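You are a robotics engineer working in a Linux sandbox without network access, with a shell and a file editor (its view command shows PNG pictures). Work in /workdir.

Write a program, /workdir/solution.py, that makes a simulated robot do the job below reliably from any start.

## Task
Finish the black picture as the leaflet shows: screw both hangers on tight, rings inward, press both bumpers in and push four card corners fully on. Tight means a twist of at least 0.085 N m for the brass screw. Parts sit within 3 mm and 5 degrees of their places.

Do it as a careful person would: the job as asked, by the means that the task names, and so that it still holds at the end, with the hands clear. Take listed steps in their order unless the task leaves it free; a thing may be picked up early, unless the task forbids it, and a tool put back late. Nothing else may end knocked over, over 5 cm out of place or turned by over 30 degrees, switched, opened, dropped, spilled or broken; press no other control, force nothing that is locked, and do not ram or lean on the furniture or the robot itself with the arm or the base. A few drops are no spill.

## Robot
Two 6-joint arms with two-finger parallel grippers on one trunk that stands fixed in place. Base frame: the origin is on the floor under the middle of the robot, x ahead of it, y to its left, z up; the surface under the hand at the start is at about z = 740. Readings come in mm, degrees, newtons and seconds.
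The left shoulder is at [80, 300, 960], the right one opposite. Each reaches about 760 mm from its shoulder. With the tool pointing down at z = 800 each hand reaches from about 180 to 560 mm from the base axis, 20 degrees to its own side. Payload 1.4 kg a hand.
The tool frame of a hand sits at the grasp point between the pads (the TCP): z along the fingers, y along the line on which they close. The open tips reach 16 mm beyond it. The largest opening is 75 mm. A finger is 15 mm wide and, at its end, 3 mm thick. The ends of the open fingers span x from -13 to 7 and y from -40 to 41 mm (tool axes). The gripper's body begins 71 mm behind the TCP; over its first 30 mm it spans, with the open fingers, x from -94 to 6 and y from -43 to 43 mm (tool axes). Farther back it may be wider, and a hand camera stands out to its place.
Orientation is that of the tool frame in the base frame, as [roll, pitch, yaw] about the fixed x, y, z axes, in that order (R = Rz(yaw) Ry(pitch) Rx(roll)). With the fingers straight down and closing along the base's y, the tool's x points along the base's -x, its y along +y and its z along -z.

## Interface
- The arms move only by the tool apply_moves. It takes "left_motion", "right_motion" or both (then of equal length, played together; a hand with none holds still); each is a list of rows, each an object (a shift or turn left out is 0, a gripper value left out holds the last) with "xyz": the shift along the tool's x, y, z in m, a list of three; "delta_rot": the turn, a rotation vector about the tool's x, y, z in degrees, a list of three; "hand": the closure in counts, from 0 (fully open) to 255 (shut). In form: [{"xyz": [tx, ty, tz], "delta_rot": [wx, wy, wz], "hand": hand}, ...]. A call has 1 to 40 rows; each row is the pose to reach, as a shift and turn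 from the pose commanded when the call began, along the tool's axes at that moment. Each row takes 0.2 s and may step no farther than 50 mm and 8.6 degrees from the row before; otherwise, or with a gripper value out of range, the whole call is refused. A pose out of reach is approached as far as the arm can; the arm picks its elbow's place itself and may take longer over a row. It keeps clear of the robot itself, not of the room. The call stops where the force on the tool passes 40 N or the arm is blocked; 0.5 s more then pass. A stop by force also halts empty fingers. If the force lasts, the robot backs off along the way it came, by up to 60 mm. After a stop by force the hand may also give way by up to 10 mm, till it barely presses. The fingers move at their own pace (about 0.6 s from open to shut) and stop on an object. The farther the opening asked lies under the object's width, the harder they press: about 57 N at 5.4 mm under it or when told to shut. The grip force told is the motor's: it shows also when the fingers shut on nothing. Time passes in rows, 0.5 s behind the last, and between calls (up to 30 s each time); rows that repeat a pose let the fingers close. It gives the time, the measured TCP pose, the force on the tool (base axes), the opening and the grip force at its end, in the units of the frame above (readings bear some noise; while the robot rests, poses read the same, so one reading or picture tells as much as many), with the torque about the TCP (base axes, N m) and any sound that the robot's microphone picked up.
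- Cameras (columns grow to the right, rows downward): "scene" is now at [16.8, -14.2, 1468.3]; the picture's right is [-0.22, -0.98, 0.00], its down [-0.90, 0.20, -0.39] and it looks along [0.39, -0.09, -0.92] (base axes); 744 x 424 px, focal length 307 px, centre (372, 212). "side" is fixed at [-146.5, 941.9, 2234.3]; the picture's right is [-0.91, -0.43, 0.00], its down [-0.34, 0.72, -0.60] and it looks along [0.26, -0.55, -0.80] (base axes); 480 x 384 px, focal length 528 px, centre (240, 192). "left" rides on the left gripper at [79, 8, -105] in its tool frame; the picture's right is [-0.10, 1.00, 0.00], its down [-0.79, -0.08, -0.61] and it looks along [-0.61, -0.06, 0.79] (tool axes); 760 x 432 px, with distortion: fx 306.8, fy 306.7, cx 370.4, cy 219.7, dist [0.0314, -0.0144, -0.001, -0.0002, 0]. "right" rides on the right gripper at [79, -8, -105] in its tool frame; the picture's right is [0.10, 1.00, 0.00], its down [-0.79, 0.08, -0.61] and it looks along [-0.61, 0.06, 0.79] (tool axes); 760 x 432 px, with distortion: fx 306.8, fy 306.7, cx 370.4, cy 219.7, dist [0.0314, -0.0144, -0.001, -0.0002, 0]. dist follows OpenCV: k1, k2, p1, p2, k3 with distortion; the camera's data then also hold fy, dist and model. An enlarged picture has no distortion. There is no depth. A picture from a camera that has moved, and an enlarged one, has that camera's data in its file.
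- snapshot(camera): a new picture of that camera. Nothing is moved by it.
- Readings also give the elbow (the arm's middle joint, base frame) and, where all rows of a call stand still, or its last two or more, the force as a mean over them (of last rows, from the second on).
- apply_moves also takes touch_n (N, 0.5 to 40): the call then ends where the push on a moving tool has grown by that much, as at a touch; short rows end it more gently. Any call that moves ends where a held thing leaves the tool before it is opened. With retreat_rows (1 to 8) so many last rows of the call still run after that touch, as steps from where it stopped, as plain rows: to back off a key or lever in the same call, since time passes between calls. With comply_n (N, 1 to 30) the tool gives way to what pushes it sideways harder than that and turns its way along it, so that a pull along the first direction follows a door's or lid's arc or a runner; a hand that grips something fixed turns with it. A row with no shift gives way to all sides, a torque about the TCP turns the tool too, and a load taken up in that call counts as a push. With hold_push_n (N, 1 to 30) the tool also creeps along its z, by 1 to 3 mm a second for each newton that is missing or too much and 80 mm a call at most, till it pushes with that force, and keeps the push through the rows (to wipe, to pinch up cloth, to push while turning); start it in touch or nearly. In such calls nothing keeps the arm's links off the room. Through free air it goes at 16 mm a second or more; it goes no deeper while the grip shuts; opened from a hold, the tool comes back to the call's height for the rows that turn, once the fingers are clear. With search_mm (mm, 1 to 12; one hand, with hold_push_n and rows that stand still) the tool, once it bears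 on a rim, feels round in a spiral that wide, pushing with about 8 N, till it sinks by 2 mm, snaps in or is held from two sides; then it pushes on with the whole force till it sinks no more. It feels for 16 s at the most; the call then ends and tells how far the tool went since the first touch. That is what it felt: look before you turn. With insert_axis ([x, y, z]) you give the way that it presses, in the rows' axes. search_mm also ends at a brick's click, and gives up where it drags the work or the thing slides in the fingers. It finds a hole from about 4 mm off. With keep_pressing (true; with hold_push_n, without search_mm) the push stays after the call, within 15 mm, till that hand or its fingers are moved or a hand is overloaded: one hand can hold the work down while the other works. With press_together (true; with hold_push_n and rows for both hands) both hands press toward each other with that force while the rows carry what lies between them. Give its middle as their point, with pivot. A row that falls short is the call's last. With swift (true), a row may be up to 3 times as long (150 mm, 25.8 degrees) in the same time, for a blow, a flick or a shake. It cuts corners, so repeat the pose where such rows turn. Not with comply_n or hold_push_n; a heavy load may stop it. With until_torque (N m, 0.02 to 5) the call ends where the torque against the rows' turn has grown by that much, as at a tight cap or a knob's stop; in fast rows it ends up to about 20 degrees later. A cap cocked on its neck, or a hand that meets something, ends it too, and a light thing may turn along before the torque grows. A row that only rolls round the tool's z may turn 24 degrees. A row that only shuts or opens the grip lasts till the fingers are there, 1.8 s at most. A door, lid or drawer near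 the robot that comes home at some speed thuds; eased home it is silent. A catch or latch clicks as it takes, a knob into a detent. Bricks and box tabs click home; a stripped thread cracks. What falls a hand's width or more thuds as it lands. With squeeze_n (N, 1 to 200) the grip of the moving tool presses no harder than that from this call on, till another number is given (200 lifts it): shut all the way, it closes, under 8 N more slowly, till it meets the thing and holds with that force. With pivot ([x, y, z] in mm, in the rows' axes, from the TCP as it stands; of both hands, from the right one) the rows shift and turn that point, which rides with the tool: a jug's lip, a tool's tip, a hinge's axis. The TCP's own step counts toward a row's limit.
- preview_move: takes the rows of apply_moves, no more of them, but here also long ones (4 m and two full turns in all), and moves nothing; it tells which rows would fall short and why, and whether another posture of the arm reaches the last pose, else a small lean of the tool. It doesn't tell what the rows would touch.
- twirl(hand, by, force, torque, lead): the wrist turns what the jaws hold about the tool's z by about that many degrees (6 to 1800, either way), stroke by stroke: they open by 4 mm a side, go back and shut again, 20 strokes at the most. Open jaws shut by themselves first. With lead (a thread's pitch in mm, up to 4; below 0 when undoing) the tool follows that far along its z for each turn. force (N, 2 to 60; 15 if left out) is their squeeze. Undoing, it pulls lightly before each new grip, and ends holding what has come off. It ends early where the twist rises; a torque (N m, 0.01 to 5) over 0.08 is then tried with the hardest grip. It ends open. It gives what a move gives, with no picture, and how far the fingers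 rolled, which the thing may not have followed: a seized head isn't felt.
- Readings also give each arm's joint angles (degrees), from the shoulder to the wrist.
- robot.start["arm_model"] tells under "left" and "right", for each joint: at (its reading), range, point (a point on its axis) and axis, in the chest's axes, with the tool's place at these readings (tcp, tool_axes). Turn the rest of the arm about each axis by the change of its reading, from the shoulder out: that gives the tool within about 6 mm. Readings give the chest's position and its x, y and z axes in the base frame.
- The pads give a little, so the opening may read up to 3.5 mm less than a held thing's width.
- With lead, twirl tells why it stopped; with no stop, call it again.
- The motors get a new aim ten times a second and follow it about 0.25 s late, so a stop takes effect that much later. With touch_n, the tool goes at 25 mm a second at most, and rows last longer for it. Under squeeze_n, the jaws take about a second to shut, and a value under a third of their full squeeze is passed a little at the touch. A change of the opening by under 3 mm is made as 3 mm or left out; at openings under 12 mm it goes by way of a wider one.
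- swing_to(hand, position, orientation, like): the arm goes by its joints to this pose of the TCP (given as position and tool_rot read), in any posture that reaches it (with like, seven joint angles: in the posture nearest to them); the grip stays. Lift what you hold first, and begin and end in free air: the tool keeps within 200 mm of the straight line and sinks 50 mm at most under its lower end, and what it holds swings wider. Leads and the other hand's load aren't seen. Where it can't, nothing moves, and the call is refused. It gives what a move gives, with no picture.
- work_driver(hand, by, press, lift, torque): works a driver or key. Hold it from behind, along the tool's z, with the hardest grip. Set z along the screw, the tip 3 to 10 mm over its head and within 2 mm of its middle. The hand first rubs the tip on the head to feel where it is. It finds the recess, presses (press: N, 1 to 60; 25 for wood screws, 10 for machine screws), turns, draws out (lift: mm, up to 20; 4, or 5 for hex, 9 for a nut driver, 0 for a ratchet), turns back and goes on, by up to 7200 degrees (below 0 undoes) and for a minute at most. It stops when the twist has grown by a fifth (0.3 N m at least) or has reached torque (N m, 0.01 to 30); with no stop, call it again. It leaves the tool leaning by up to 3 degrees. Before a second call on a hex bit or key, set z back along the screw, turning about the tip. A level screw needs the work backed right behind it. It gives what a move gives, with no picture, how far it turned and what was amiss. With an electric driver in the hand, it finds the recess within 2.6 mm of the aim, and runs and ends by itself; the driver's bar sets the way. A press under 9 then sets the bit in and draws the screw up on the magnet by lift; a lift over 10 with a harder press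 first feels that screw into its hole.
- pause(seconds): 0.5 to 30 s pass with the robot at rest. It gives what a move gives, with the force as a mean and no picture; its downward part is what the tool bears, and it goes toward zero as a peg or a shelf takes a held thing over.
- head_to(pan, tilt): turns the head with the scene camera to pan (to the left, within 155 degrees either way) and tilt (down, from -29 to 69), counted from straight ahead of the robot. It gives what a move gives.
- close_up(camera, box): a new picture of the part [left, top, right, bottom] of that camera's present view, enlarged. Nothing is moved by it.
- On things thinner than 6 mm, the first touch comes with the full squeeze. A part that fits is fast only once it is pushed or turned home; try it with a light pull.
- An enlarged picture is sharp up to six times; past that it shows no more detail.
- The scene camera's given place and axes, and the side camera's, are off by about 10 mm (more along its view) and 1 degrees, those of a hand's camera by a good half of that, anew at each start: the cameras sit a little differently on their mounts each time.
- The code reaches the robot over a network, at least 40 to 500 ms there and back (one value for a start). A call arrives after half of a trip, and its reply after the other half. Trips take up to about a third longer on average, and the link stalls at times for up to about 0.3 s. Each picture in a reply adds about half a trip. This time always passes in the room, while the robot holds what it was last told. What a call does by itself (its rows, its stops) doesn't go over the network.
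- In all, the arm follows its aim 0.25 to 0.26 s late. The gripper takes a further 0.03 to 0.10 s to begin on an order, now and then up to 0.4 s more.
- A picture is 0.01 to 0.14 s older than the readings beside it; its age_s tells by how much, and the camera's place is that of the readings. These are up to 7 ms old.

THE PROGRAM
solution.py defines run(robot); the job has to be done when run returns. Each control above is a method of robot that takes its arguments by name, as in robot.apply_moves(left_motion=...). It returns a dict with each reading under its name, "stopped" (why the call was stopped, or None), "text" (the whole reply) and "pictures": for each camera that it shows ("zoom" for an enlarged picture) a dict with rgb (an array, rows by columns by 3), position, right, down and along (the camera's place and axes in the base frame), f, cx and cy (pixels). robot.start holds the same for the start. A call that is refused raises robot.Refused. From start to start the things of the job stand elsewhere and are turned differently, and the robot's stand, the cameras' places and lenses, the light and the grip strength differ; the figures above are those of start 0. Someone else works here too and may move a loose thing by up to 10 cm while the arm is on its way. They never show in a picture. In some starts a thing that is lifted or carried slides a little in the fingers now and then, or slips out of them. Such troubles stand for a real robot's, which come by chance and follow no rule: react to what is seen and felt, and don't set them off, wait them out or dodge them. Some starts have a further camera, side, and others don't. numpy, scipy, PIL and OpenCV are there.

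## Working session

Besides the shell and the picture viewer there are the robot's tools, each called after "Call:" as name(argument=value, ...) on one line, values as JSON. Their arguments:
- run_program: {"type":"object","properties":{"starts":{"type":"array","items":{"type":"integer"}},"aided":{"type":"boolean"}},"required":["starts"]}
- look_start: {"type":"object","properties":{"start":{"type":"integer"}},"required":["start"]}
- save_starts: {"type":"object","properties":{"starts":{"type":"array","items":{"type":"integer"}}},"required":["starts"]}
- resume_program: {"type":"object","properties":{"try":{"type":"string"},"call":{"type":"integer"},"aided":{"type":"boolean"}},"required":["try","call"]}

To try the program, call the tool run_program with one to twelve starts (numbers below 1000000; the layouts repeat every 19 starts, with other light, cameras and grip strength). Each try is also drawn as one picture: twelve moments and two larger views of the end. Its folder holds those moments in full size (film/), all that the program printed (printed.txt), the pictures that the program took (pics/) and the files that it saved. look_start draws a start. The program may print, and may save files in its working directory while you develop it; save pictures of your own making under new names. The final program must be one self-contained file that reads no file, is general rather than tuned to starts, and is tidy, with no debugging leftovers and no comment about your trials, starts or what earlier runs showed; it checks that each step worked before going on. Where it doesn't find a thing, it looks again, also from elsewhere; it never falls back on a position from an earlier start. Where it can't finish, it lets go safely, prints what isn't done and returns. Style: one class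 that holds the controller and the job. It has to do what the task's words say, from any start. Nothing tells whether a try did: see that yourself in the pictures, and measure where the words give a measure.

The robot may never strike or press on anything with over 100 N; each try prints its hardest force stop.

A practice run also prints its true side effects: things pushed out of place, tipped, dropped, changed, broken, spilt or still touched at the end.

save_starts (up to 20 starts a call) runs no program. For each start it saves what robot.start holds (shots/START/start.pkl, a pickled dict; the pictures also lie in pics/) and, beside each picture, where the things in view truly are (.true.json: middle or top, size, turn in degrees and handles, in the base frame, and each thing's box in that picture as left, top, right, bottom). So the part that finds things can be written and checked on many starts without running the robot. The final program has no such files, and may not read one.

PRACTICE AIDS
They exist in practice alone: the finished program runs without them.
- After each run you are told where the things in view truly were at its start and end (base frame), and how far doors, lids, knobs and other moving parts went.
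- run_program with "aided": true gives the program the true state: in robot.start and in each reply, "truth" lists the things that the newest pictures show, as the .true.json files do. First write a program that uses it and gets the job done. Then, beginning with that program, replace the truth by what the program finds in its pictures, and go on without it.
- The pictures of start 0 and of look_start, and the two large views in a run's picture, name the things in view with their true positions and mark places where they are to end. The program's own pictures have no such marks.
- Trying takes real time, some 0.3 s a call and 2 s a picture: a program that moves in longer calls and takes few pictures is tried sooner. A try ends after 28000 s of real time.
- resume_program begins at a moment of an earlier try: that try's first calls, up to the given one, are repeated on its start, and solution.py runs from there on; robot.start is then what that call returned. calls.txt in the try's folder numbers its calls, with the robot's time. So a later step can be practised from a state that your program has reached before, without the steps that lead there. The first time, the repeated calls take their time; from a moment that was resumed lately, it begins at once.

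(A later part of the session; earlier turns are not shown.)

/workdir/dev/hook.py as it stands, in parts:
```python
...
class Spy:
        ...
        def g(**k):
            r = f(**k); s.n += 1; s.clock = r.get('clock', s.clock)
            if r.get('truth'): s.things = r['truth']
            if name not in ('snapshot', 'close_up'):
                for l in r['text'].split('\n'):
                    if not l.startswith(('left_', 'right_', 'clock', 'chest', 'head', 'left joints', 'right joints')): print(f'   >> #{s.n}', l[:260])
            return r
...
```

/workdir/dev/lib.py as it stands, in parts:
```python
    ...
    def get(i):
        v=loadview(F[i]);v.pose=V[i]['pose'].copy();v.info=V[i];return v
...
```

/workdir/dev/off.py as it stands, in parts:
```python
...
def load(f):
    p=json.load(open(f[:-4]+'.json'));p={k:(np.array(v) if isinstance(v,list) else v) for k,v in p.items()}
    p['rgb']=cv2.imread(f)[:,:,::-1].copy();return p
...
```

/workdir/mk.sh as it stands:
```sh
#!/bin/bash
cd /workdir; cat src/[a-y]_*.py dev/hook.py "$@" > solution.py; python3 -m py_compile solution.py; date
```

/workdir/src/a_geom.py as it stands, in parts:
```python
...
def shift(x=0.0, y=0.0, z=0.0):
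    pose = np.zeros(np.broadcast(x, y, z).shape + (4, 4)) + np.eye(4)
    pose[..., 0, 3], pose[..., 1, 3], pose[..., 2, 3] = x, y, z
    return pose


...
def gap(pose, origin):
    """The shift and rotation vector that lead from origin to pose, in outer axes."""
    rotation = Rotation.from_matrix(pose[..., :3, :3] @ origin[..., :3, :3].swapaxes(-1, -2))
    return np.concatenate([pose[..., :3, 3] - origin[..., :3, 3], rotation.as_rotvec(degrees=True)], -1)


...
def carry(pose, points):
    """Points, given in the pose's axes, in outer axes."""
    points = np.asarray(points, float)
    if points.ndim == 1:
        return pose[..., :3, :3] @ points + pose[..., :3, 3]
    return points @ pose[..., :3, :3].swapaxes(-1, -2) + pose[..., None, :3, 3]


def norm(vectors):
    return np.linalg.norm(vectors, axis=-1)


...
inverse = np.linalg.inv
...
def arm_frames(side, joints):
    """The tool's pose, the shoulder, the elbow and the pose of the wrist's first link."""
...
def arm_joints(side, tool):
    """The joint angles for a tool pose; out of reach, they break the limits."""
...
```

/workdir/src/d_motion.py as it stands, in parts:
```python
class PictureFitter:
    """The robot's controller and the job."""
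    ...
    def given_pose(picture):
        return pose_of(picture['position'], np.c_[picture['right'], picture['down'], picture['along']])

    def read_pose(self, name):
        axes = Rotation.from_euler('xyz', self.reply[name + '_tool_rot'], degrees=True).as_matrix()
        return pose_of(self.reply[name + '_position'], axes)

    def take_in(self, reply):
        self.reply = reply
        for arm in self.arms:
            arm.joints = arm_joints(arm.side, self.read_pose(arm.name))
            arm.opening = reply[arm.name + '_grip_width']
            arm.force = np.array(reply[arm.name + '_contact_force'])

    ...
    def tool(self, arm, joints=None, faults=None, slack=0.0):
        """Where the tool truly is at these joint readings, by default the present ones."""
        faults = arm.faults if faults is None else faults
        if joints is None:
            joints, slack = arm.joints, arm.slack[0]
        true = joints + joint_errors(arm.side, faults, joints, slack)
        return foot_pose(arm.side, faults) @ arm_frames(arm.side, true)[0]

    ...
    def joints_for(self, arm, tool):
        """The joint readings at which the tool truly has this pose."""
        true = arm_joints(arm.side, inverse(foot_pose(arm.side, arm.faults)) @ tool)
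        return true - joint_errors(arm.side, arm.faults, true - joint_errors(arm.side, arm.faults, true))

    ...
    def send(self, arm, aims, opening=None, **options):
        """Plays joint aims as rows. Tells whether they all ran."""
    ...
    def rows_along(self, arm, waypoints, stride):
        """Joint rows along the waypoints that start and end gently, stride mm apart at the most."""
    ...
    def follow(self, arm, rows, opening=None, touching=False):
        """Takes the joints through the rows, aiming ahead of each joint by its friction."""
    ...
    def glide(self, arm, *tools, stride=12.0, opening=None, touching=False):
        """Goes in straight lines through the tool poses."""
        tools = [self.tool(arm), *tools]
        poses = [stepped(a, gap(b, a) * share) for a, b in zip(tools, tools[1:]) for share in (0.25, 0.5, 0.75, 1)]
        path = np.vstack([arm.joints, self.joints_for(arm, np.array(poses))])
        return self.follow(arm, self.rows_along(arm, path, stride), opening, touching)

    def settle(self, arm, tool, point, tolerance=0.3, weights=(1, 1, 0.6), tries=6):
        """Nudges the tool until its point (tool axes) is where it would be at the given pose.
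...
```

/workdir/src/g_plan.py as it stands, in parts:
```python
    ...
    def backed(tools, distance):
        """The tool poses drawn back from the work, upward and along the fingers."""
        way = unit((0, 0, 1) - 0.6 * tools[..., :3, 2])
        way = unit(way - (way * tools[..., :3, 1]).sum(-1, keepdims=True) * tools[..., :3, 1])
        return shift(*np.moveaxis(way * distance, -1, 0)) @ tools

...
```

```bash
cd /workdir && python3 show.py '029*' 2 0.9 2:9 14 raw; ls runs/029_start0 runs/029_start0/film; head -c 600 runs/029_start0/calls.txt; sed -n '170,182p' runs/029_start0/calls.txt | cut -c1-120;  sed -n '170,182p' runs/028_start0/calls.txt | cut -c1-120
```

```text
runs/029_start0:
calls.txt
film
film.png
moves.pkl
out.txt
pics
printed.txt
solution.py
state_201.pkl
state_205.pkl
state_222.pkl
views.pkl

runs/029_start0/film:
00_56s.png
01_72s.png
02_83s.png
03_105s.png
04_118s.png
05_138s.png
06_158s.png
07_185s.png
08_206s.png
09_243s.png
10_256s.png
11_297s.png
1 2.5 s apply_moves
2 4.7 s apply_moves
3 6.0 s head_to
4 6.3 s snapshot
5 6.7 s close_up
6 7.3 s close_up
7 14.1 s apply_moves
8 14.3 s snapshot
9 14.9 s close_up
10 18.5 s apply_moves
11 18.7 s close_up
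12 20.9 s apply_moves
13 21.1 s close_up
14 23.8 s apply_moves
15 24.0 s close_up
16 27.3 s apply_moves
17 27.6 s close_up
18 31.4 s apply_moves
19 31.7 s close_up
20 36.2 s apply_moves
21 39.8 s apply_moves
22 40.1 s snapshot
23 40.7 s close_up
24 43.6 s apply_moves
25 43.8 s close_up
26 46.2 s apply_moves
27 46.4 s close_up
28 49.3 s apply_moves
29 49.6 s close_up
30 53.1 s apply_moves
31 5170 221.6 s apply_moves
171 222.5 s apply_moves
172 224.1 s apply_moves
173 224.4 s close_up
174 225.5 s apply_moves
175 226.9 s apply_moves
176 228.2 s apply_moves
177 228.4 s close_up
178 228.8 s close_up
179 230.2 s pause
180 234.6 s apply_moves
181 234.8 s snapshot
182 236.7 s apply_moves
170 221.7 s apply_moves
171 222.6 s apply_moves
172 224.2 s apply_moves
173 224.5 s close_up
174 225.6 s apply_moves
175 227.0 s apply_moves
176 228.3 s apply_moves
177 228.5 s close_up
178 228.9 s close_up
```

View /tmp/m.png

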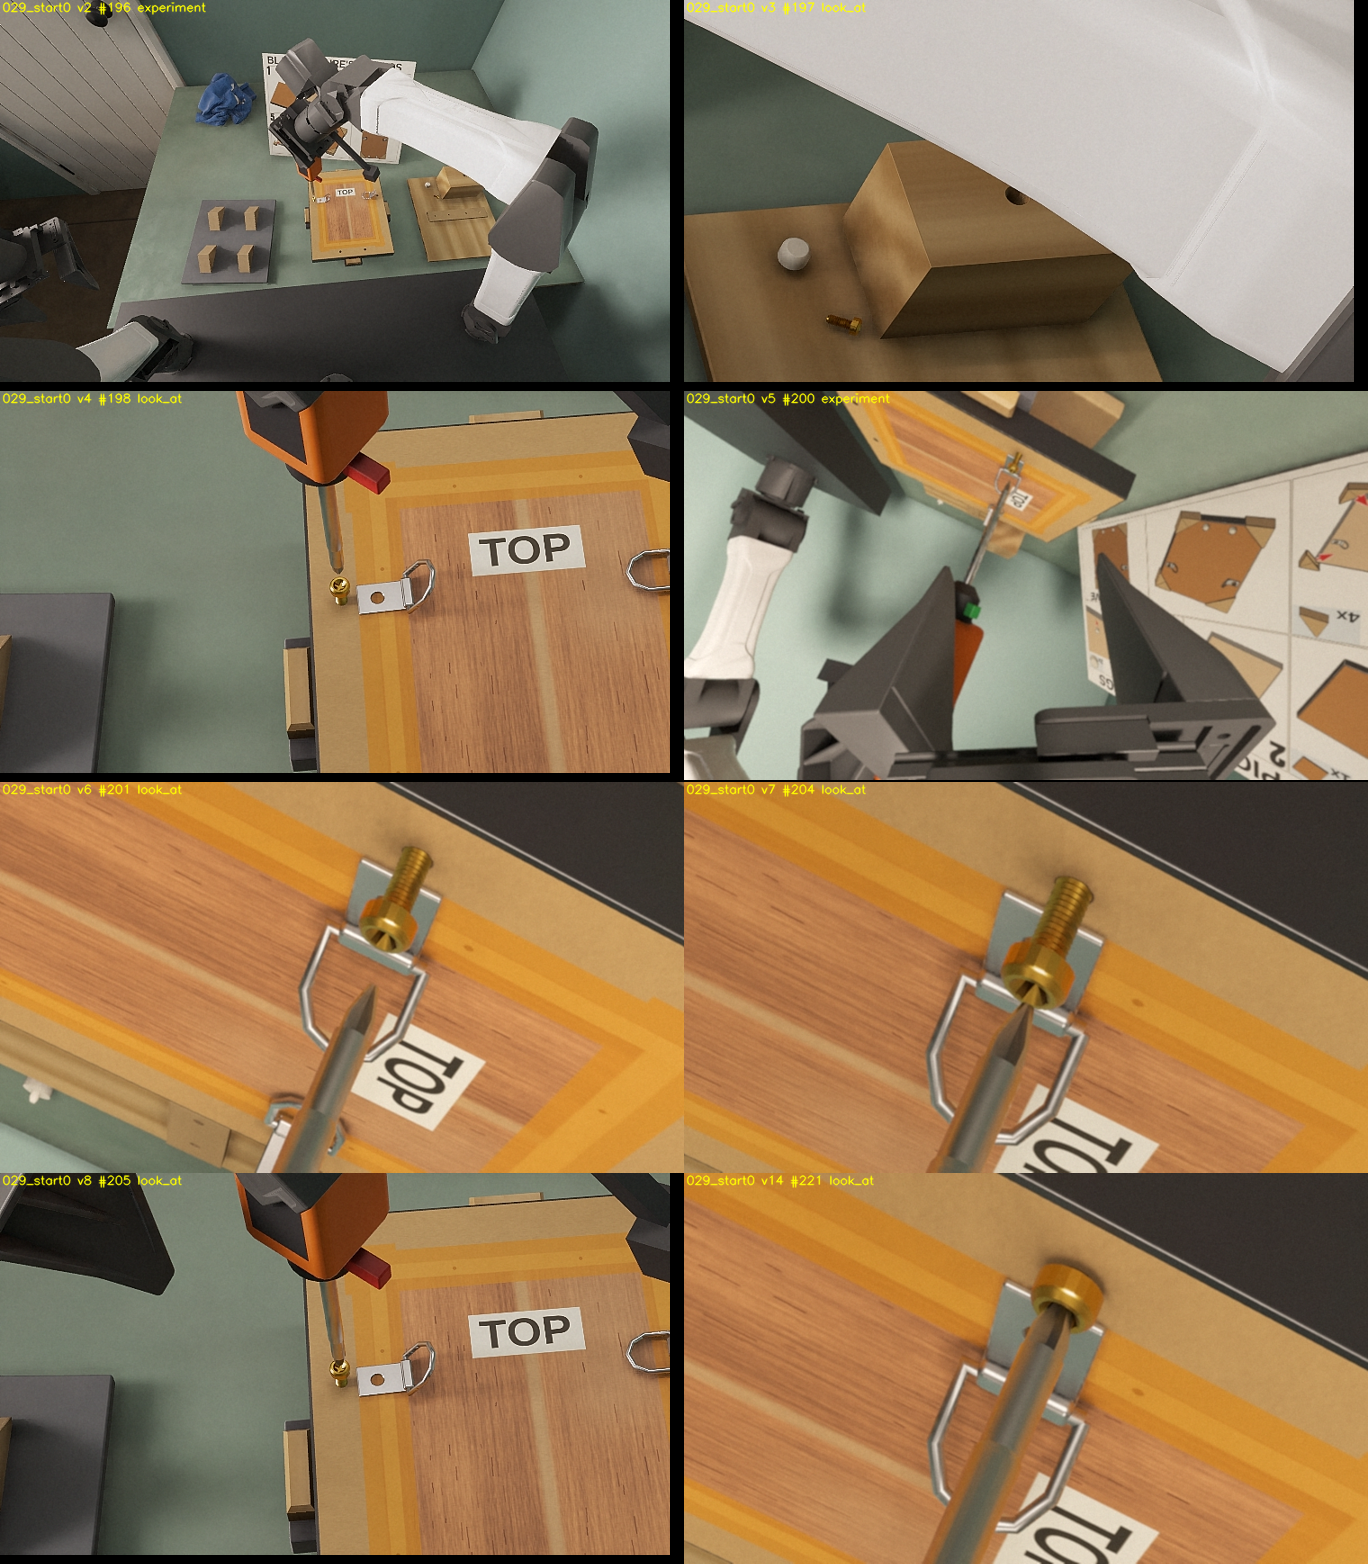

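```bash
cd /workdir && cat > dev/t27.py <<'E'
exec(open('/workdir/dev/lib.py').read())
M=pickle.load(open(f'/workdir/runs/{sys.argv[1]}/moves.pkl','rb'))
for m in M:
    if any(int(a)<=m['call']<=int(b) for a,b in zip(sys.argv[2::2],sys.argv[3::2])):
        p=lambda j:carry(arm_frames(m['side'],j)[0],(0,0,15))
        print(m['call'],m['by'][:6].ljust(6),'aim-j0',m['aims'][-1]-m['j0'],'moved',m['j1']-m['j0'],'dp',p(m['j1'])-p(m['j0']))
E
python3 dev/t27.py 028_start0 121 136 158 173
```

```text
121 glide  aim-j0 [ 1.84  1.9   4.18 -7.22 -0.37 -2.58] moved [ 1.88  1.26  4.48 -7.26 -0.06 -2.84] dp [ -7.81  10.43 -23.25]
122 settle aim-j0 [ 0.12  0.38  0.18 -0.72 -0.55 -0.12] moved [ 0.07  0.08 -0.07  0.04 -0.2  -0.04] dp [ 0.1  -0.14 -0.43]
123 settle aim-j0 [ 0.12  0.35  0.18 -0.69 -0.49 -0.12] moved [ 0.02  0.23 -0.19 -0.21 -0.06 -0.03] dp [ 1.54  0.4  -0.5 ]
124 settle aim-j0 [ 0.12 -0.49  0.18 -0.2  -0.44  0.3 ] moved [ 0.08 -0.13 -0.08 -0.55 -0.5   0.15] dp [ 3.49 -0.05  0.86]
125 settle aim-j0 [ 0.14 -0.62  0.66 -0.2  -0.16 -0.35] moved [-0.17 -0.55  0.65 -0.28 -0.06 -0.04] dp [-1.23 -1.7   0.5 ]
126 settle aim-j0 [ 0.35 -0.35  0.39 -0.35 -0.16 -0.28] moved [ 0.11 -0.05  0.18 -0.2  -0.02 -0.13] dp [-0.6  0.5 -0.4]
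127 settle aim-j0 [ 0.25 -0.35  0.26 -0.2  -0.16 -0.14] moved [ 0.13 -0.01  0.07 -0.08 -0.01 -0.04] dp [-0.52  0.7  -0.2 ]
128 settle aim-j0 [ 0.12 -0.35  0.24 -0.2  -0.16 -0.14] moved [0. 0. 0. 0. 0. 0.] dp [0. 0. 0.]
129 settle aim-j0 [ 0.12 -0.35  0.24 -0.2  -0.16 -0.14] moved [ 0.11 -0.05  0.02  0.09 -0.3  -0.22] dp [-0.5  -0.36 -0.15]
130 settle aim-j0 [ 0.15 -0.35  0.18 -0.28 -0.16 -0.14] moved [ 0.18  0.06 -0.01 -0.06 -0.11 -0.07] dp [-0.32  0.78 -0.42]
131 settle aim-j0 [ 0.12 -0.39  0.18 -0.25 -0.36 -0.14] moved [-0.04  0.1  -0.13  0.16  0.05  0.1 ] dp [ 0.07 -0.1  -0.1 ]
132 settle aim-j0 [ 0.12 -0.41  0.18 -0.23 -0.32 -0.14] moved [ 0.04 -0.22  0.32 -0.38  0.01 -0.01] dp [-0.15  0.22  0.11]
133 settle aim-j0 [ 0.12 -0.4   0.18 -0.27 -0.42 -0.24] moved [ 0.16  0.05 -0.05 -0.01 -0.22 -0.14] dp [-0.1   0.36 -0.33]
134 settle aim-j0 [ 0.12 -0.47  0.18 -0.2  -0.52 -0.14] moved [-0.22 -0.08  0.03  0.01 -0.01  0.08] dp [ 0.64 -1.3   0.3 ]
135 settle aim-j0 [ 0.16 -0.35  0.18 -0.29 -0.16 -0.29] moved [ 0.23 -0.04  0.01 -0.07 -0.14 -0.24] dp [-0.4   0.98  0.08]
136 glide  aim-j0 [-0.96  1.57 -1.18  1.37  1.59  1.13] moved [-0.97  1.01 -1.2   1.63  1.38  0.88] dp [ 0.73 -2.02 -0.17]
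158 settle aim-j0 [ 0.15  0.34  0.21 -0.34  0.67 -0.13] moved [-0.21  0.05  0.12 -0.34  0.62 -0.22] dp [1.06 0.35 0.58]
159 settle aim-j0 [ 0.3  -0.53  0.31 -0.23  0.2   0.26] moved [ 0.23  0.02 -0.1   0.3  -0.02  0.25] dp [-1.28  1.19  0.3 ]
160 settle aim-j0 [ 0.15 -0.51  0.21 -0.31 -0.38  0.12] moved [-0.03 -0.32  0.09 -0.45 -0.06  0.03] dp [ 1.86 -0.2   1.18]
161 settle aim-j0 [ 0.15 -0.35  0.42 -0.23 -0.25  0.12] moved [ 0.   -0.1   0.51 -0.35 -0.   -0.06] dp [-1.61 -0.1  -1.2 ]
162 settle aim-j0 [ 0.15 -0.45  0.21 -0.23 -0.26 -0.3 ] moved [ 0.14  0.02 -0.16  0.66 -0.33 -0.13] dp [-1.73 -0.09 -0.13]
163 settle aim-j0 [ 0.15 -0.51  0.21 -0.67 -0.26 -0.31] moved [ 0.02 -0.46  0.1  -0.7  -0.03 -0.36] dp [3.14 0.31 1.88]
164 settle aim-j0 [ 0.15 -0.35  0.5  -0.42 -0.3  -0.22] moved [ 0.01 -0.05  0.21 -0.34  0.01 -0.18] dp [ 0.14  0.11 -0.5 ]
165 settle aim-j0 [ 0.15 -0.35  0.4  -0.23 -0.33 -0.12] moved [ 0.06 -0.09  0.46 -0.14 -0.31 -0.03] dp [-2.26 -0.58 -1.74]
166 settle aim-j0 [ 0.18 -0.53  0.21 -0.41 -0.21 -0.28] moved [-0.06 -0.03  0.05 -0.09  0.1   0.02] dp [ 0.22 -0.07  0.21]
167 settle aim-j0 [ 0.19 -0.49  0.21 -0.39 -0.21 -0.27] moved [-0.   -0.   -0.08  0.08 -0.    0.  ] dp [0.2 0.  0.3]
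168 settle aim-j0 [ 0.19 -0.43  0.21 -0.37 -0.21 -0.25] moved [ 0.05 -0.19 -0.34 -0.14 -0.05 -0.45] dp [3.25 0.4  1.98]
169 settle aim-j0 [ 0.15 -0.35  0.62 -0.23 -0.21 -0.12] moved [ 0.02 -0.25  0.92 -0.5  -0.   -0.2 ] dp [-3.24 -0.1  -1.8 ]
170 settle aim-j0 [ 0.15 -0.4   0.21 -0.4  -0.23 -0.12] moved [-0.    0.03 -0.02 -0.01 -0.    0.  ] dp [ 0.1  0.  -0.1]
171 settle aim-j0 [ 0.15 -0.42  0.21 -0.36 -0.22 -0.12] moved [-0.21 -0.02 -0.05 -0.03  0.    0.13] dp [ 0.95 -1.19  0.3 ]
172 glide  aim-j0 [ 0.22  2.3  -1.44  0.95  0.43  1.13] moved [ 0.27  1.9  -1.21  0.68  0.4   0.97] dp [-0.65  2.46 -5.43]
```

```bash
cd /workdir && cat > dev/t27.py <<'E'
exec(open('/workdir/dev/lib.py').read())
M=pickle.load(open(f'/workdir/runs/{sys.argv[1]}/moves.pkl','rb'))
C={}
f=lambda v:' '.join(f'{x:5.2f}' for x in v)
for m in M:
    s=m['side'];F=lambda j:arm_frames(s,j)[0]
    C[s]=C.get(s,F(m['a0']))@inverse(F(m['a0']))@F(m['aims'][-1])
    if any(int(a)<=m['call']<=int(b) for a,b in zip(sys.argv[2::2],sys.argv[3::2])):
        print(m['call'],m['by'][:3],len(m['aims']),'| d',f(m['aims'][-1]-m['a0']),'| mv',f(m['j1']-m['j0']),'| lag',f(arm_joints(s,C[s])-m['j1']))
E
python3 dev/t27.py 028_start0 121 136 158 173; cat dev/e5.py dev/e6.py | head -30
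```

```text
121 gli 4 | d  1.58  1.49  4.44 -6.83 -0.49 -2.17 | mv  1.88  1.26  4.48 -7.26 -0.06 -2.84 | lag  0.29  0.60  0.04 -0.48 -0.04 -0.52
122 set 1 | d  0.00  0.03  0.00 -0.51 -0.38  0.00 | mv  0.07  0.08 -0.07  0.04 -0.20 -0.04 | lag  0.23  0.55  0.11 -1.03 -0.23 -0.49
123 set 1 | d  0.00  0.00  0.00 -0.49 -0.32  0.00 | mv  0.02  0.23 -0.19 -0.21 -0.06 -0.03 | lag  0.21  0.32  0.29 -1.31 -0.50 -0.46
124 set 1 | d  0.00 -0.84  0.00  0.00 -0.28  0.43 | mv  0.08 -0.13 -0.08 -0.55 -0.50  0.15 | lag  0.14 -0.40  0.39 -0.77 -0.28 -0.18
125 set 1 | d  0.02 -0.27  0.47  0.00  0.00 -0.47 | mv -0.17 -0.55  0.65 -0.28 -0.06 -0.04 | lag  0.33 -0.12  0.22 -0.49 -0.22 -0.62
126 set 1 | d  0.22  0.00  0.20 -0.15  0.00 -0.15 | mv  0.11 -0.05  0.18 -0.20 -0.02 -0.13 | lag  0.44 -0.07  0.24 -0.43 -0.19 -0.64
127 set 1 | d  0.13  0.00  0.08  0.00  0.00  0.00 | mv  0.13 -0.01  0.07 -0.08 -0.01 -0.04 | lag  0.44 -0.05  0.24 -0.35 -0.18 -0.60
128 set 1 | d  0.00  0.00  0.05  0.00  0.00  0.00 | mv  0.00  0.00  0.00  0.00  0.00  0.00 | lag  0.44 -0.05  0.29 -0.35 -0.18 -0.60
129 set 1 | d  0.00  0.00  0.05  0.00  0.00  0.00 | mv  0.11 -0.05  0.02  0.09 -0.30 -0.22 | lag  0.33  0.00  0.33 -0.45  0.12 -0.37
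130 set 1 | d  0.03  0.00  0.00 -0.07  0.00  0.00 | mv  0.18  0.06 -0.01 -0.06 -0.11 -0.07 | lag  0.18 -0.06  0.34 -0.46  0.23 -0.30
131 set 1 | d  0.00 -0.04  0.00 -0.05 -0.20  0.00 | mv -0.04  0.10 -0.13  0.16  0.05  0.10 | lag  0.22 -0.21  0.47 -0.66 -0.02 -0.41
132 set 1 | d  0.00 -0.06  0.00 -0.03 -0.16  0.00 | mv  0.04 -0.22  0.32 -0.38  0.01 -0.01 | lag  0.18 -0.05  0.14 -0.31 -0.19 -0.39
133 set 1 | d  0.00 -0.05  0.00 -0.07 -0.25 -0.11 | mv  0.16  0.05 -0.05 -0.01 -0.22 -0.14 | lag  0.02 -0.14  0.19 -0.37 -0.22 -0.36
134 set 1 | d  0.00 -0.12  0.00  0.00 -0.36  0.00 | mv -0.22 -0.08  0.03  0.01 -0.01  0.08 | lag  0.24 -0.18  0.16 -0.38 -0.57 -0.44
135 set 1 | d  0.04  0.00  0.00 -0.08  0.00 -0.15 | mv  0.23 -0.04  0.01 -0.07 -0.14 -0.24 | lag  0.05 -0.14  0.15 -0.39 -0.43 -0.35
136 gli 3 | d -1.09  1.92 -1.36  1.57  1.75  1.27 | mv -0.97  1.01 -1.20  1.63  1.38  0.88 | lag -0.07  0.76 -0.01 -0.47 -0.05  0.02
158 set 1 | d  0.00  0.00  0.00 -0.10  0.47  0.00 | mv -0.21  0.05  0.12 -0.34  0.62 -0.22 | lag  0.44  0.27  0.33 -0.47  0.44 -0.42
159 set 1 | d  0.14 -0.87  0.10  0.00  0.00  0.39 | mv  0.23  0.02 -0.10  0.30 -0.02  0.25 | lag  0.35 -0.62  0.52 -0.77  0.45 -0.29
160 set 1 | d  0.00 -0.16  0.00 -0.07 -0.58  0.00 | mv -0.03 -0.32  0.09 -0.45 -0.06  0.03 | lag  0.38 -0.46  0.43 -0.38 -0.07 -0.32
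161 set 1 | d  0.00  0.00  0.20  0.00 -0.05  0.00 | mv  0.00 -0.10  0.51 -0.35 -0.00 -0.06 | lag  0.38 -0.36  0.13 -0.04 -0.11 -0.26
162 set 1 | d  0.00 -0.10  0.00  0.00 -0.05 -0.42 | mv  0.14  0.02 -0.16  0.66 -0.33 -0.13 | lag  0.24 -0.48  0.29 -0.69  0.16 -0.54
163 set 1 | d  0.00 -0.16  0.00 -0.44 -0.05 -0.19 | mv  0.02 -0.46  0.10 -0.70 -0.03 -0.36 | lag  0.22 -0.18  0.18 -0.43  0.13 -0.37
164 set 1 | d  0.00  0.00  0.29 -0.18 -0.09 -0.10 | mv  0.01 -0.05  0.21 -0.34  0.01 -0.18 | lag  0.21 -0.13  0.25 -0.27  0.03 -0.29
165 set 1 | d  0.00  0.00  0.19  0.00 -0.12  0.00 | mv  0.06 -0.09  0.46 -0.14 -0.31 -0.03 | lag  0.15 -0.05 -0.02 -0.14  0.22 -0.26
166 set 1 | d  0.02 -0.17  0.00 -0.18  0.00 -0.16 | mv -0.06 -0.03  0.05 -0.09  0.10  0.02 | lag  0.23 -0.19 -0.07 -0.22  0.12 -0.44
167 set 1 | d  0.04 -0.13  0.00 -0.15  0.00 -0.15 | mv -0.00 -0.00 -0.08  0.08 -0.00  0.00 | lag  0.27 -0.31  0.01 -0.45  0.12 -0.59
168 set 1 | d  0.04 -0.08  0.00 -0.14  0.00 -0.13 | mv  0.05 -0.19 -0.34 -0.14 -0.05 -0.45 | lag  0.26 -0.21  0.35 -0.46  0.17 -0.27
169 set 1 | d  0.00  0.00  0.41  0.00  0.00  0.00 | mv  0.02 -0.25  0.92 -0.50 -0.00 -0.20 | lag  0.24  0.05 -0.16  0.05  0.18 -0.07
170 set 1 | d  0.00 -0.05  0.00 -0.16 -0.02  0.00 | mv -0.00  0.03 -0.02 -0.01 -0.00  0.00 | lag  0.24 -0.03 -0.14 -0.11  0.16 -0.07
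171 set 1 | d  0.00 -0.06  0.00 -0.13 -0.02  0.00 | mv -0.21 -0.02 -0.05 -0.03  0.00  0.13 | lag  0.46 -0.07 -0.09 -0.20  0.14 -0.20
172 gli 4 | d  0.06  2.65 -1.65  1.18  0.64  1.25 | mv  0.27  1.90 -1.21  0.68  0.40  0.97 | lag  0.25  0.68 -0.54  0.32  0.38  0.08
def experiment(robot):
    job=PictureFitter(robot)
    job.take_in(robot.head_to(pan=-6,tilt=60))
    job.set_box('all',np.eye(4),(100,-1000,0),(1500,1000,985))
    for arm in job.arms: print(job.park(arm),arm.joints)
    v=job.look();job.scene_pose=v.pose
    r,g=tints(blur(v.image,1));P=on_level(v,patches((r>.12)&(g>.2),5)[0].mean(0),824)[0];print(P)
    job.look(None,P+brick((-150,150),(-130,130),(0,)))
    job.look(None,P+brick((-150,150),(160,460),(-70,)))
    job.look(None,P+brick((-190,0),(-500,-130),(-70,)))
    job.look(None,P+brick((-20,190),(-500,-130),(-70,)))
    job.look(None,P+brick((30,130),(-410,-280),(-70,160)))
def experiment(robot):
    job=PictureFitter(robot)
    print(job.survey())
    I=inverse(job.picture)
    print('pic',gap(job.picture,np.eye(4)))
    for b in job.boards: print('board',gap(I@b,np.eye(4)))
    for f in (job.leaflet,job.driver,job.block): print(gap(I@f.pose,np.eye(4)),round(f.score,2))
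    job.look()
    pickle.dump(robot.things,open('truth.pkl','wb'))
    checkpoint(job)
    B=job.boards[0]
    for x in (-120,0,120):
      for y in (-85,85): job.look(None,carry(B,brick((x-60,x+60),(y-90,y+90),(0,))))
    job.look(None,carry(job.boards[1],CORNER_BOARD.points))
```

```bash
cd /workdir && cat > dev/t28.py <<'E'
exec(open('/workdir/dev/lib.py').read())
f=lambda v:' '.join(f'{x:5.2f}' for x in v)
M=pickle.load(open(f'/workdir/runs/{sys.argv[1]}/moves.pkl','rb'))
for a,b in zip(M,M[1:]):
    if a['side']==b['side'] and b['call']>a['call']+1: print(a['call'],a['by'][:6],f(b['j0']-a['j1']),'| raw-ik',f(np.array(a['raw'])[[0,1,3,4]]-a['j1'][:4]))
E
python3 dev/t28.py 028_start0; grep -l "nudge\|dither" dev/*.py
```

```text
35 travel  0.05 -0.00  0.05 -0.12  0.11  0.02 | raw-ik  0.03  0.00 -0.03 -0.01
37 glide  0.08  0.01 -0.05  0.01  0.03 -0.03 | raw-ik  0.02 -0.01 -0.04  0.00
39 glide  0.06  0.14 -0.13  0.02  0.04 -0.07 | raw-ik  0.02  0.08 -0.08 -0.00
45 glide  0.07 -0.03  0.00 -0.02  0.06  0.00 | raw-ik -0.03 -0.06  0.04  0.01
47 travel -0.10 -0.04  0.05 -0.05 -0.03  0.13 | raw-ik  0.02 -0.01  0.02  0.02
57 travel -0.16 -0.16  0.32 -0.09  0.02  0.06 | raw-ik  0.02  0.00  0.01 -0.03
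59 glide  0.03 -0.22  0.32 -0.10 -0.05 -0.03 | raw-ik  0.06 -0.05  0.08 -0.01
61 glide  0.06 -0.04  0.22 -0.24 -0.10  0.04 | raw-ik  0.02  0.07  0.02 -0.00
65 glide  0.00 -0.15  0.19 -0.08 -0.03  0.06 | raw-ik -0.03  0.01 -0.05 -0.07
67 travel -0.03 -0.13  0.22 -0.04  0.06  0.06 | raw-ik  0.03  0.05 -0.09  0.06
74 glide  0.07 -0.23  0.40 -0.19 -0.04 -0.06 | raw-ik  0.04 -0.00 -0.00 -0.04
78 glide  0.03 -0.24  0.46 -0.24  0.01 -0.01 | raw-ik  0.01 -0.08  0.12 -0.11
80 travel -0.18 -0.21  0.25 -0.07  0.05  0.05 | raw-ik  0.03 -0.08  0.04 -0.01
82 glide -0.10 -0.17  0.15  0.06  0.10  0.10 | raw-ik -0.04 -0.02 -0.01 -0.02
84 glide  0.04 -0.13  0.17 -0.02 -0.01 -0.09 | raw-ik  0.04  0.02 -0.04  0.04
87 glide -0.05 -0.03  0.10 -0.06  0.04  0.11 | raw-ik -0.05 -0.02 -0.05 -0.01
89 travel  0.02 -0.15  0.23 -0.08  0.03  0.02 | raw-ik -0.04  0.01 -0.11  0.06
100 glide  0.06 -0.17  0.37 -0.20  0.02  0.02 | raw-ik  0.01 -0.10  0.10 -0.09
104 glide -0.09 -0.06  0.20 -0.08  0.05  0.07 | raw-ik -0.06  0.06 -0.01 -0.04
107 travel -0.11 -0.09 -0.02  0.22  0.01  0.12 | raw-ik  0.01  0.08 -0.04  0.04
109 glide -0.15 -0.15  0.12  0.10  0.03  0.13 | raw-ik  0.05  0.01 -0.08 -0.02
111 glide -0.08  0.03  0.09  0.01  0.11  0.17 | raw-ik  0.03  0.06  0.01  0.02
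115 glide -0.10 -0.05  0.05  0.14  0.03  0.11 | raw-ik -0.02  0.00 -0.02  0.09
117 travel -0.13 -0.05  0.06  0.19  0.03  0.28 | raw-ik  0.02  0.04 -0.10  0.06
136 glide -0.06 -0.10  0.07  0.16  0.01  0.15 | raw-ik  0.06  0.03 -0.11  0.04
140 glide -0.10 -0.12  0.25 -0.05  0.01  0.13 | raw-ik -0.01  0.00  0.05 -0.07
142 travel  0.09 -0.07  0.24 -0.17  0.02 -0.08 | raw-ik -0.02 -0.07  0.10 -0.06
144 glide  0.08  0.05  0.04  0.13 -0.01 -0.12 | raw-ik -0.00  0.10 -0.11  0.09
146 glide  0.09 -0.01  0.17 -0.05 -0.01 -0.15 | raw-ik -0.03  0.03  0.02 -0.03
151 glide  0.14  0.06  0.06  0.10 -0.02 -0.15 | raw-ik -0.02  0.12 -0.07  0.12
153 travel -0.27  0.11 -0.06 -0.18 -0.06 -0.05 | raw-ik -0.02  0.04  0.01 -0.04
172 glide -0.12  0.11 -0.12  0.05 -0.07  0.17 | raw-ik -0.00  0.08 -0.04  0.02
dev/e15.py
dev/e3.py
```

```bash
cd /workdir && cat > dev/t28.py <<'E'
exec(open('/workdir/dev/lib.py').read())
f=lambda v:' '.join(f'{x:5.2f}' for x in v)
for d in sys.argv[2:]:
  M=pickle.load(open(f'/workdir/runs/{d}/moves.pkl','rb'));R={-1:[],1:[]}
  for a,b in zip(M,M[1:]):
    if a['side']==b['side'] and b['call']>a['call']+1:
        A,B=arm_frames(a['side'],a['j1'])[0],arm_frames(a['side'],b['j0'])[0];g=np.r_[gap(inverse(A)@B,np.eye(4)),gap(B,A)];R[a['side']].append(g)
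        if int(sys.argv[1]): print(a['call'],a['by'][:3],f(g[:6]),'| base',f(g[6:]),A[:3,3].round())
  for s in R:
    if R[s]: print(d,s,f(np.mean(R[s],0)),'| sd',f(np.std(R[s],0)))
E
python3 dev/t28.py 1 028_start0 | awk 'NR%2==1';python3 dev/t28.py 0 013_start0 013_start1 008_start3 008_start5; cat runs/028_start0/pics/$(ls runs/028_start0/pics | grep json | tail -1)
```

```text
35 tra -0.39  0.44  0.22 -0.07 -0.10 -0.05 | base  0.10  0.50 -0.36  0.12 -0.06  0.03 [ 281. -314.  831.]
39 gli -0.56  0.18  0.11 -0.03  0.02  0.01 | base  0.38  0.34 -0.32  0.01  0.02 -0.02 [ 238. -333.  774.]
47 tra -0.72 -0.11 -0.22 -0.06 -0.03 -0.05 | base  0.49 -0.58 -0.00  0.03 -0.07  0.03 [311.   6. 868.]
59 gli  0.06  1.05 -0.09 -0.01  0.05  0.01 | base -0.65 -0.83  0.10 -0.04 -0.04 -0.01 [305.   5. 857.]
65 gli  0.07  0.41 -0.18  0.04  0.02 -0.07 | base -0.21 -0.37  0.17  0.02 -0.05  0.06 [310.   7. 873.]
74 gli  0.33  0.95 -0.05  0.03  0.01 -0.01 | base -0.96 -0.29 -0.01 -0.01 -0.03  0.00 [384.  -1. 847.]
80 tra  1.08  0.18 -0.16  0.03 -0.06  0.12 | base -0.90 -0.65 -0.10  0.04 -0.05 -0.13 [ 312. -308.  844.]
84 gli  0.43  0.77 -0.11 -0.02  0.02  0.06 | base -0.86  0.23  0.02  0.01  0.04 -0.05 [ 308. -310.  775.]
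89 tra  0.29  0.55 -0.18 -0.03 -0.02 -0.04 | base -0.61 -0.20  0.12  0.02  0.02  0.05 [384.  16. 871.]
104 gli  0.85 -0.23  0.24 -0.05  0.02  0.02 | base  0.05 -0.80 -0.45 -0.01  0.06 -0.01 [382.  16. 875.]
109 gli  0.70  0.15 -0.59  0.02  0.02  0.03 | base -0.92 -0.03  0.11 -0.00  0.02 -0.03 [ 275. -434.  776.]
115 gli  0.64  0.28 -0.30 -0.05  0.06  0.04 | base -0.74  0.14 -0.09  0.05  0.07  0.00 [ 270. -436.  795.]
136 gli  0.34  0.57 -0.49 -0.07  0.03 -0.03 | base -0.58 -0.54  0.22 -0.03  0.04  0.07 [ 383. -139.  842.]
142 tra -0.57  0.72  0.19  0.04 -0.02  0.01 | base -0.78  0.24 -0.46  0.03 -0.04  0.02 [ 393. -275.  827.]
146 gli -0.52  0.89  0.06 -0.04  0.02  0.02 | base -0.95  0.23 -0.32 -0.03  0.02 -0.03 [ 405. -327.  775.]
153 tra -1.88  1.25 -0.44 -0.25 -0.06  0.22 | base  1.49 -1.65 -0.58 -0.06 -0.11 -0.31 [ 388. -161.  868.]
028_start0 -1  0.12  0.50 -0.09 -0.04 -0.00 -0.01 -0.38 -0.25 -0.15  0.01  0.00  0.01 | sd  0.68  0.34  0.27  0.06  0.04  0.07  0.58  0.55  0.24  0.04  0.06  0.08
{"position": [384.0, -146.7, 996.3], "right": [0.9721, 0.2343, 0.0162], "down": [0.2299, -0.9633, 0.1385], "along": [0.048, -0.131, -0.9903], "f": 1507.6, "cx": 364.7, "cy": 431.1, "age_s": 0.044}Traceback (most recent call last):
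  File "/workdir/dev/t28.py", line 4, in <module>
    M=pickle.load(open(f'/workdir/runs/{d}/moves.pkl','rb'));R={-1:[],1:[]}
                  ~~~~^^^^^^^^^^^^^^^^^^^^^^^^^^^^^^^^^^^^^
FileNotFoundError: [Errno 2] No such file or directory: '/workdir/runs/013_start0/moves.pkl'
```

```bash
cd /workdir && cat > dev/e24.py <<'E'
def experiment(robot):
    job=PictureFitter(robot);arm=job.arms[0];f=lambda v:' '.join(f'{x:5.2f}' for x in v);rng=np.random.default_rng(1)
    for J in ([35,25,110,45,0,0],[10,10,100,60,30,60]):
        J=np.array(J,float);J[1]-=18
        job.follow(arm,job.rows_along(arm,[arm.joints,J],40))
        for k in range(9):
            if k:
                d=np.zeros(6);d[[2,0,2,2][k%4]]=.1*arm.slack[[2,0,2,2][k%4]];j0=arm.joints
                job.send(arm,arm.aim+d*np.linspace(0,1,2 if k<5 else 6)[1:,None]);print('d',f(d),'mv',f(arm.joints-j0))
            A=job.read_pose('right');job.take_in(robot.pause(seconds=.5));B=job.read_pose('right')
            s=f'    pause {f(gap(B,A)[:3])}'
            if k in (0,2,7):
                r=robot.snapshot(camera='right');C=job.given_pose(r['pictures']['right'])@inverse(arm.mount);s+=f' pic {f(gap(C,B))}'
                if k==0: print([k for k in r],r['text'][:200])
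            job.take_in(robot.pause(seconds=1));s+=f' pause {f(gap(job.read_pose("right"),B)[:3])} {job.reply["chest position"]}'
            print(s)
E
./mk.sh dev/x.py dev/e24.py
```

```text
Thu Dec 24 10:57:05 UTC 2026
```

Call:
run_program(starts=[0], aided=true)

```text
start 0: the program ran to its end; ended at 83 s after 60 calls; force stops 0; side effects: none; picture: runs/030_start0/film.png
truly, at the start (base frame, mm): corner protector middle [275.0, 308.0, 754.0], turned 175.0 degrees; corner protector middle [267.0, 208.0, 754.0], turned 175.0 degrees; corner protector middle [382.0, 199.0, 754.0], turned 175.0 degrees; corner protector middle [391.0, 298.0, 754.0], turned 175.0 degrees; strap hanger middle [227.0, -336.0, 762.0], turned 23.0 degrees; strap hanger middle [274.0, -434.0, 762.0], turned 14.0 degrees; brass screw middle [311.0, -306.0, 759.0], turned 37.0 degrees; wall bumper middle [441.0, -325.0, 759.0], turned -62.0 degrees; brass screw middle [408.0, -333.0, 759.0], turned 83.0 degrees; wall bumper middle [249.0, -518.0, 748.0], turned -101.0 degrees; electric cross screwdriver middle [430.0, -410.0, 910.0], turned -90.0 degrees; way bar (green end pushed in: it drives in; red: o middle [425.0, -410.0, 859.0], slid to 5.0 (shut -5.0, open 5.0); black picture frame middle [350.0, -66.0, 813.0], turned -90.0 degrees; corner board middle [329.0, 253.0, 745.0], turned -95.0 degrees; electric cross screwdriver shaft middle [430.0, -411.0, 806.0], turned to -0.0 degrees (shut 0.0, open 360.0); picture cradle middle [350.0, -66.0, 777.0], turned -90.0 degrees
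truly, at the end (base frame, mm): corner protector middle [275.0, 308.0, 754.0], turned 175.0 degrees; corner protector middle [267.0, 208.0, 754.0], turned 175.0 degrees; corner protector middle [382.0, 199.0, 754.0], turned 175.0 degrees; corner protector middle [391.0, 298.0, 754.0], turned 175.0 degrees; strap hanger middle [227.0, -336.0, 762.0], turned 23.0 degrees; strap hanger middle [274.0, -434.0, 762.0], turned 14.0 degrees; wall bumper middle [441.0, -325.0, 759.0], turned -62.0 degrees; wall bumper middle [249.0, -518.0, 748.0], turned -101.0 degrees; electric cross screwdriver middle [430.0, -410.0, 910.0], turned -90.0 degrees; black picture frame middle [350.0, -66.0, 813.0], turned -90.0 degrees; corner board middle [329.0, 253.0, 745.0], turned -95.0 degrees; way bar (green end pushed in: it drives in; red: o middle [425.0, -410.0, 859.0], slid to 5.0 (shut -5.0, open 5.0); picture cradle middle [350.0, -66.0, 777.0], turned -90.0 degrees; tool block middle [430.0, -411.0, 786.0], turned -90.0 degrees; hanger board middle [345.0, -381.0, 748.0], turned -90.0 degrees; hanger leaflet middle [669.0, -67.0, 873.0], turned -100.0 degrees
truly, parts that move: way bar (green end pushed in: it drives in; red: o slides from -5 (shut) to 5 (open) mm: 5 at the start, 5 to 5 on the way, 5 at the end; electric cross screwdriver shaft turns from 0 (shut) to 360 (open) degrees: -0 at the start, -0 to -0 on the way, -0 at the end
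```

```bash
cd /workdir && cat runs/030_start0/out.txt | cut -c1-250
```

```text
['stopped', 'text', 'taken', 'truth', 'pictures'] taken
    pause  0.00 -0.10 -0.10 pic -0.70 -0.11 -0.03  0.01 -0.04  0.02 pause -0.10  0.00  0.00 [-0.0, 0.0, 960.2]
d  0.10  0.00  0.00  0.00  0.00  0.00 mv  0.35 -0.01  0.02  0.09 -0.18  0.05
    pause -0.30  0.40  0.20 pause  0.00  0.10  0.00 [-0.0, 0.0, 960.2]
d  0.00  0.00  0.10  0.00  0.00  0.00 mv  0.05 -0.06  0.06 -0.01  0.01  0.04
    pause  0.00  0.00  0.00 pic -0.48  0.36 -0.14  0.07 -0.01  0.05 pause  0.00  0.00  0.10 [-0.0, 0.0, 960.2]
d  0.00  0.00  0.10  0.00  0.00  0.00 mv -0.01 -0.01  0.03 -0.02  0.00  0.01
    pause -0.10  0.00 -0.10 pause  0.00  0.00  0.00 [-0.0, 0.0, 960.2]
d  0.00  0.00  0.10  0.00  0.00  0.00 mv  0.00  0.00  0.00  0.00  0.00  0.00
    pause  0.00  0.00  0.00 pause -0.10  0.00  0.00 [-0.0, 0.0, 960.2]
d  0.10  0.00  0.00  0.00  0.00  0.00 mv  0.08  0.02  0.00 -0.02  0.01  0.02
    pause  0.00  0.00  0.00 pause -0.10  0.00  0.00 [-0.0, 0.0, 960.2]
d  0.00  0.00  0.10  0.00  0.00  0.00 mv  0.05 -0.03  0.08 -0.05 -0.01 -0.04
    pause  0.00  0.00  0.00 pause -0.10  0.00  0.00 [-0.0, 0.0, 960.2]
d  0.00  0.00  0.10  0.00  0.00  0.00 mv  0.05 -0.03  0.00  0.13  0.02  0.05
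    pause  0.00  0.10  0.00 pic -0.48 -0.17 -0.02  0.06 -0.02  0.10 pause  0.00  0.00  0.00 [-0.0, 0.0, 960.2]
d  0.00  0.00  0.10  0.00  0.00  0.00 mv  0.02 -0.10  0.10 -0.10  0.02  0.07
    pause  0.10 -0.20 -0.10 pause  0.00  0.00  0.00 [-0.0, 0.0, 960.2]
['stopped', 'text', 'taken', 'truth', 'pictures'] taken
    pause  0.00  0.10 -0.10 pic -0.96 -0.82 -0.24  0.00 -0.04  0.02 pause  0.00 -0.10  0.20 [-0.0, 0.0, 960.2]
d -0.10  0.00  0.00  0.00  0.00  0.00 mv -0.24  0.07 -0.26  0.31  0.12  0.24
    pause  0.00  0.10  0.10 pause  0.00  0.00  0.10 [-0.0, 0.0, 960.2]
d  0.00  0.00 -0.10  0.00  0.00  0.00 mv -0.09 -0.05 -0.18 -0.08  0.02  0.05
    pause  0.00  0.00  0.00 pic -0.69 -0.68  0.03 -0.02 -0.00  0.00 pause  0.10  0.00  0.10 [-0.0, 0.0, 960.2]
d  0.00  0.00 -0.10  0.00  0.00  0.00 mv -0.01  0.07 -0.31  0.04  0.04 -0.04
    pause -0.20  0.00  0.40 pause  0.00  0.00  0.00 [-0.0, 0.0, 960.2]
d  0.00  0.00 -0.10  0.00  0.00  0.00 mv  0.02 -0.12  0.11 -0.21  0.11 -0.18
    pause  0.00  0.00  0.00 pause  0.00  0.00  0.00 [-0.0, 0.0, 960.2]
d -0.10  0.00  0.00  0.00  0.00  0.00 mv -0.15  0.06  0.07 -0.01 -0.06  0.05
    pause  0.00  0.00  0.00 pause  0.00  0.00  0.00 [-0.0, 0.0, 960.2]
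d  0.00  0.00 -0.10  0.00  0.00  0.00 mv -0.17 -0.01  0.01  0.03  0.16  0.11
    pause  0.00  0.00  0.00 pause  0.00  0.00  0.00 [-0.0, 0.0, 960.2]
d  0.00  0.00 -0.10  0.00  0.00  0.00 mv  0.04  0.01 -0.03 -0.00 -0.02 -0.04
    pause  0.00  0.00  0.00 pic -1.05 -0.63 -0.42 -0.05 -0.00  0.07 pause  0.00  0.00  0.00 [-0.0, 0.0, 960.2]
d  0.00  0.00 -0.10  0.00  0.00  0.00 mv  0.21 -0.02 -0.16  0.03 -0.14  0.09
    pause  0.10 -0.30 -0.10 pause  0.00  0.00  0.00 [-0.0, 0.0, 960.2]
wall 85.51688432693481 cpu 0.772185613 views 0
```

```bash
cd /workdir && cat > dev/t29.py <<'E'
exec(open('/workdir/dev/lib.py').read())
f=lambda v:' '.join(f'{x:5.2f}' for x in v)
for d in sorted(glob.glob('runs/*/moves.pkl')):
  M=pickle.load(open(d,'rb'))
  for s in (-1,1):
    X=[];Y=[];Z=[];W=[]
    for a,b in zip(M,M[1:]):
        if a['side']==s and a['raw']:
            raw=np.array(a['raw']);j=a['j1'].copy();j[:4]=raw[[0,1,3,4]];W.append(np.r_[gap(arm_frames(s,j)[0],arm_frames(s,a['j1'])[0])[:3],raw[5],a['j1'][4],raw[6],a['j1'][5]])
        if a['side']==b['side']==s and b['call']>a['call']+1 and a['by']!='experiment':
            A,B=arm_frames(s,a['j1'])[0],arm_frames(s,b['j0'])[0];Y.append(gap(B,A)[:3]);X.append(np.c_[A[:3,:3],np.eye(3)])
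    if len(X)>7:
        X=np.vstack(X);Y=np.concatenate(Y);o=[]
        for c in (slice(0,3),slice(3,6),slice(0,6)):
            p=np.linalg.lstsq(X[:,c],Y,rcond=None)[0];o.append(f(np.std((Y-X[:,c]@p).reshape(-1,3),0)))
        print(d[5:15],s,len(Y)//3,' | '.join(o),'p',f(p),'raw',f(np.std(W,0)[:3]),f(W[5][3:]))
E
python3 dev/t29.py
```

```text
016_start0 -1 12  0.00  0.00  0.00 |  0.00  0.00  0.00 |  0.00  0.00  0.00 p  0.00  0.00  0.00  0.00  0.00  0.00 raw  0.27  0.23  0.25 73.10 16.92 -1.90  1.88
022_start0 -1 16  0.47  0.36  0.23 |  0.48  0.37  0.22 |  0.39  0.35  0.23 p -0.01  0.71 -1.24  0.01 -0.32 -1.36 raw  0.22  0.23  0.22 88.40  1.58 -3.20  3.25
026_start0 -1 9  0.15  0.19  0.11 |  0.24  0.48  0.12 |  0.13  0.19  0.11 p -0.19  0.49 -0.46 -0.04 -0.42 -0.43 raw  0.28  0.24  0.32 82.40  7.57 -112.40 112.42
028_start0 -1 32  0.41  0.50  0.26 |  0.58  0.55  0.24 |  0.29  0.30  0.22 p -0.17  0.57 -1.26 -0.06 -0.37 -1.32 raw  0.23  0.20  0.21 98.30 -8.35 -18.50 18.44
030_start0 -1 15  0.11  0.14  0.13 |  0.10  0.14  0.13 |  0.10  0.14  0.13 p -0.72 -2.20 -3.55 -1.01  2.06 -3.54 raw  0.21  0.12  0.23 89.80  0.12 -0.10  0.07
```

```bash
cd /workdir && cat > dev/e25.py <<'E'
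def experiment(robot):
    job=PictureFitter(robot);arm=job.arms[0];f=lambda v:' '.join(f'{x:3.1f}' for x in v);rng=np.random.default_rng(1);pt=(0,0,20)
    R={}
    for J in ([35,10,110,45,-15,0],[10,0,110,50,25,60],[25,25,80,50,0,-40]):
        J=np.array(J,float)
        for var in 'ABCD':
            T=job.tool(arm,J)
            job.follow(arm,job.rows_along(arm,[arm.joints,job.joints_for(arm,job.backed(T,25))],40));job.glide(arm,shift(z=4)@T,T);E=[]
            for k in range(11):
                e=gap(T@shift(*pt),job.tool(arm)@shift(*pt));E.append(norm(e[:2]))
                if k==10: break
                w=np.array([1,1,.35,.25,.25,.25])
                P=job.tool(arm,arm.joints+np.vstack([np.zeros(6),.1*np.eye(6)]))@shift(*pt);S=(gap(P[1:],P[0])*w*10).T
                n=np.linalg.solve(S.T@S+.1*np.eye(6),S.T@(e*w))
                if var=='A': job.settle(arm,T,pt,0.,(1,1,.35),1)
                if var=='B': job.send(arm,np.array([arm.aim+.5*n]))
                if var=='C': job.send(arm,np.array([arm.aim+1.*n]))
                if var=='D': job.send(arm,np.array([arm.aim+.7*n]*3))
            print(var,f(E));R.setdefault(var,[]).extend(E[1:])
    for v in R: print(v,np.percentile(R[v],[25,50,75,100]))
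E
./mk.sh dev/x.py dev/e25.py
```

```text
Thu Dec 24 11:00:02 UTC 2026
```

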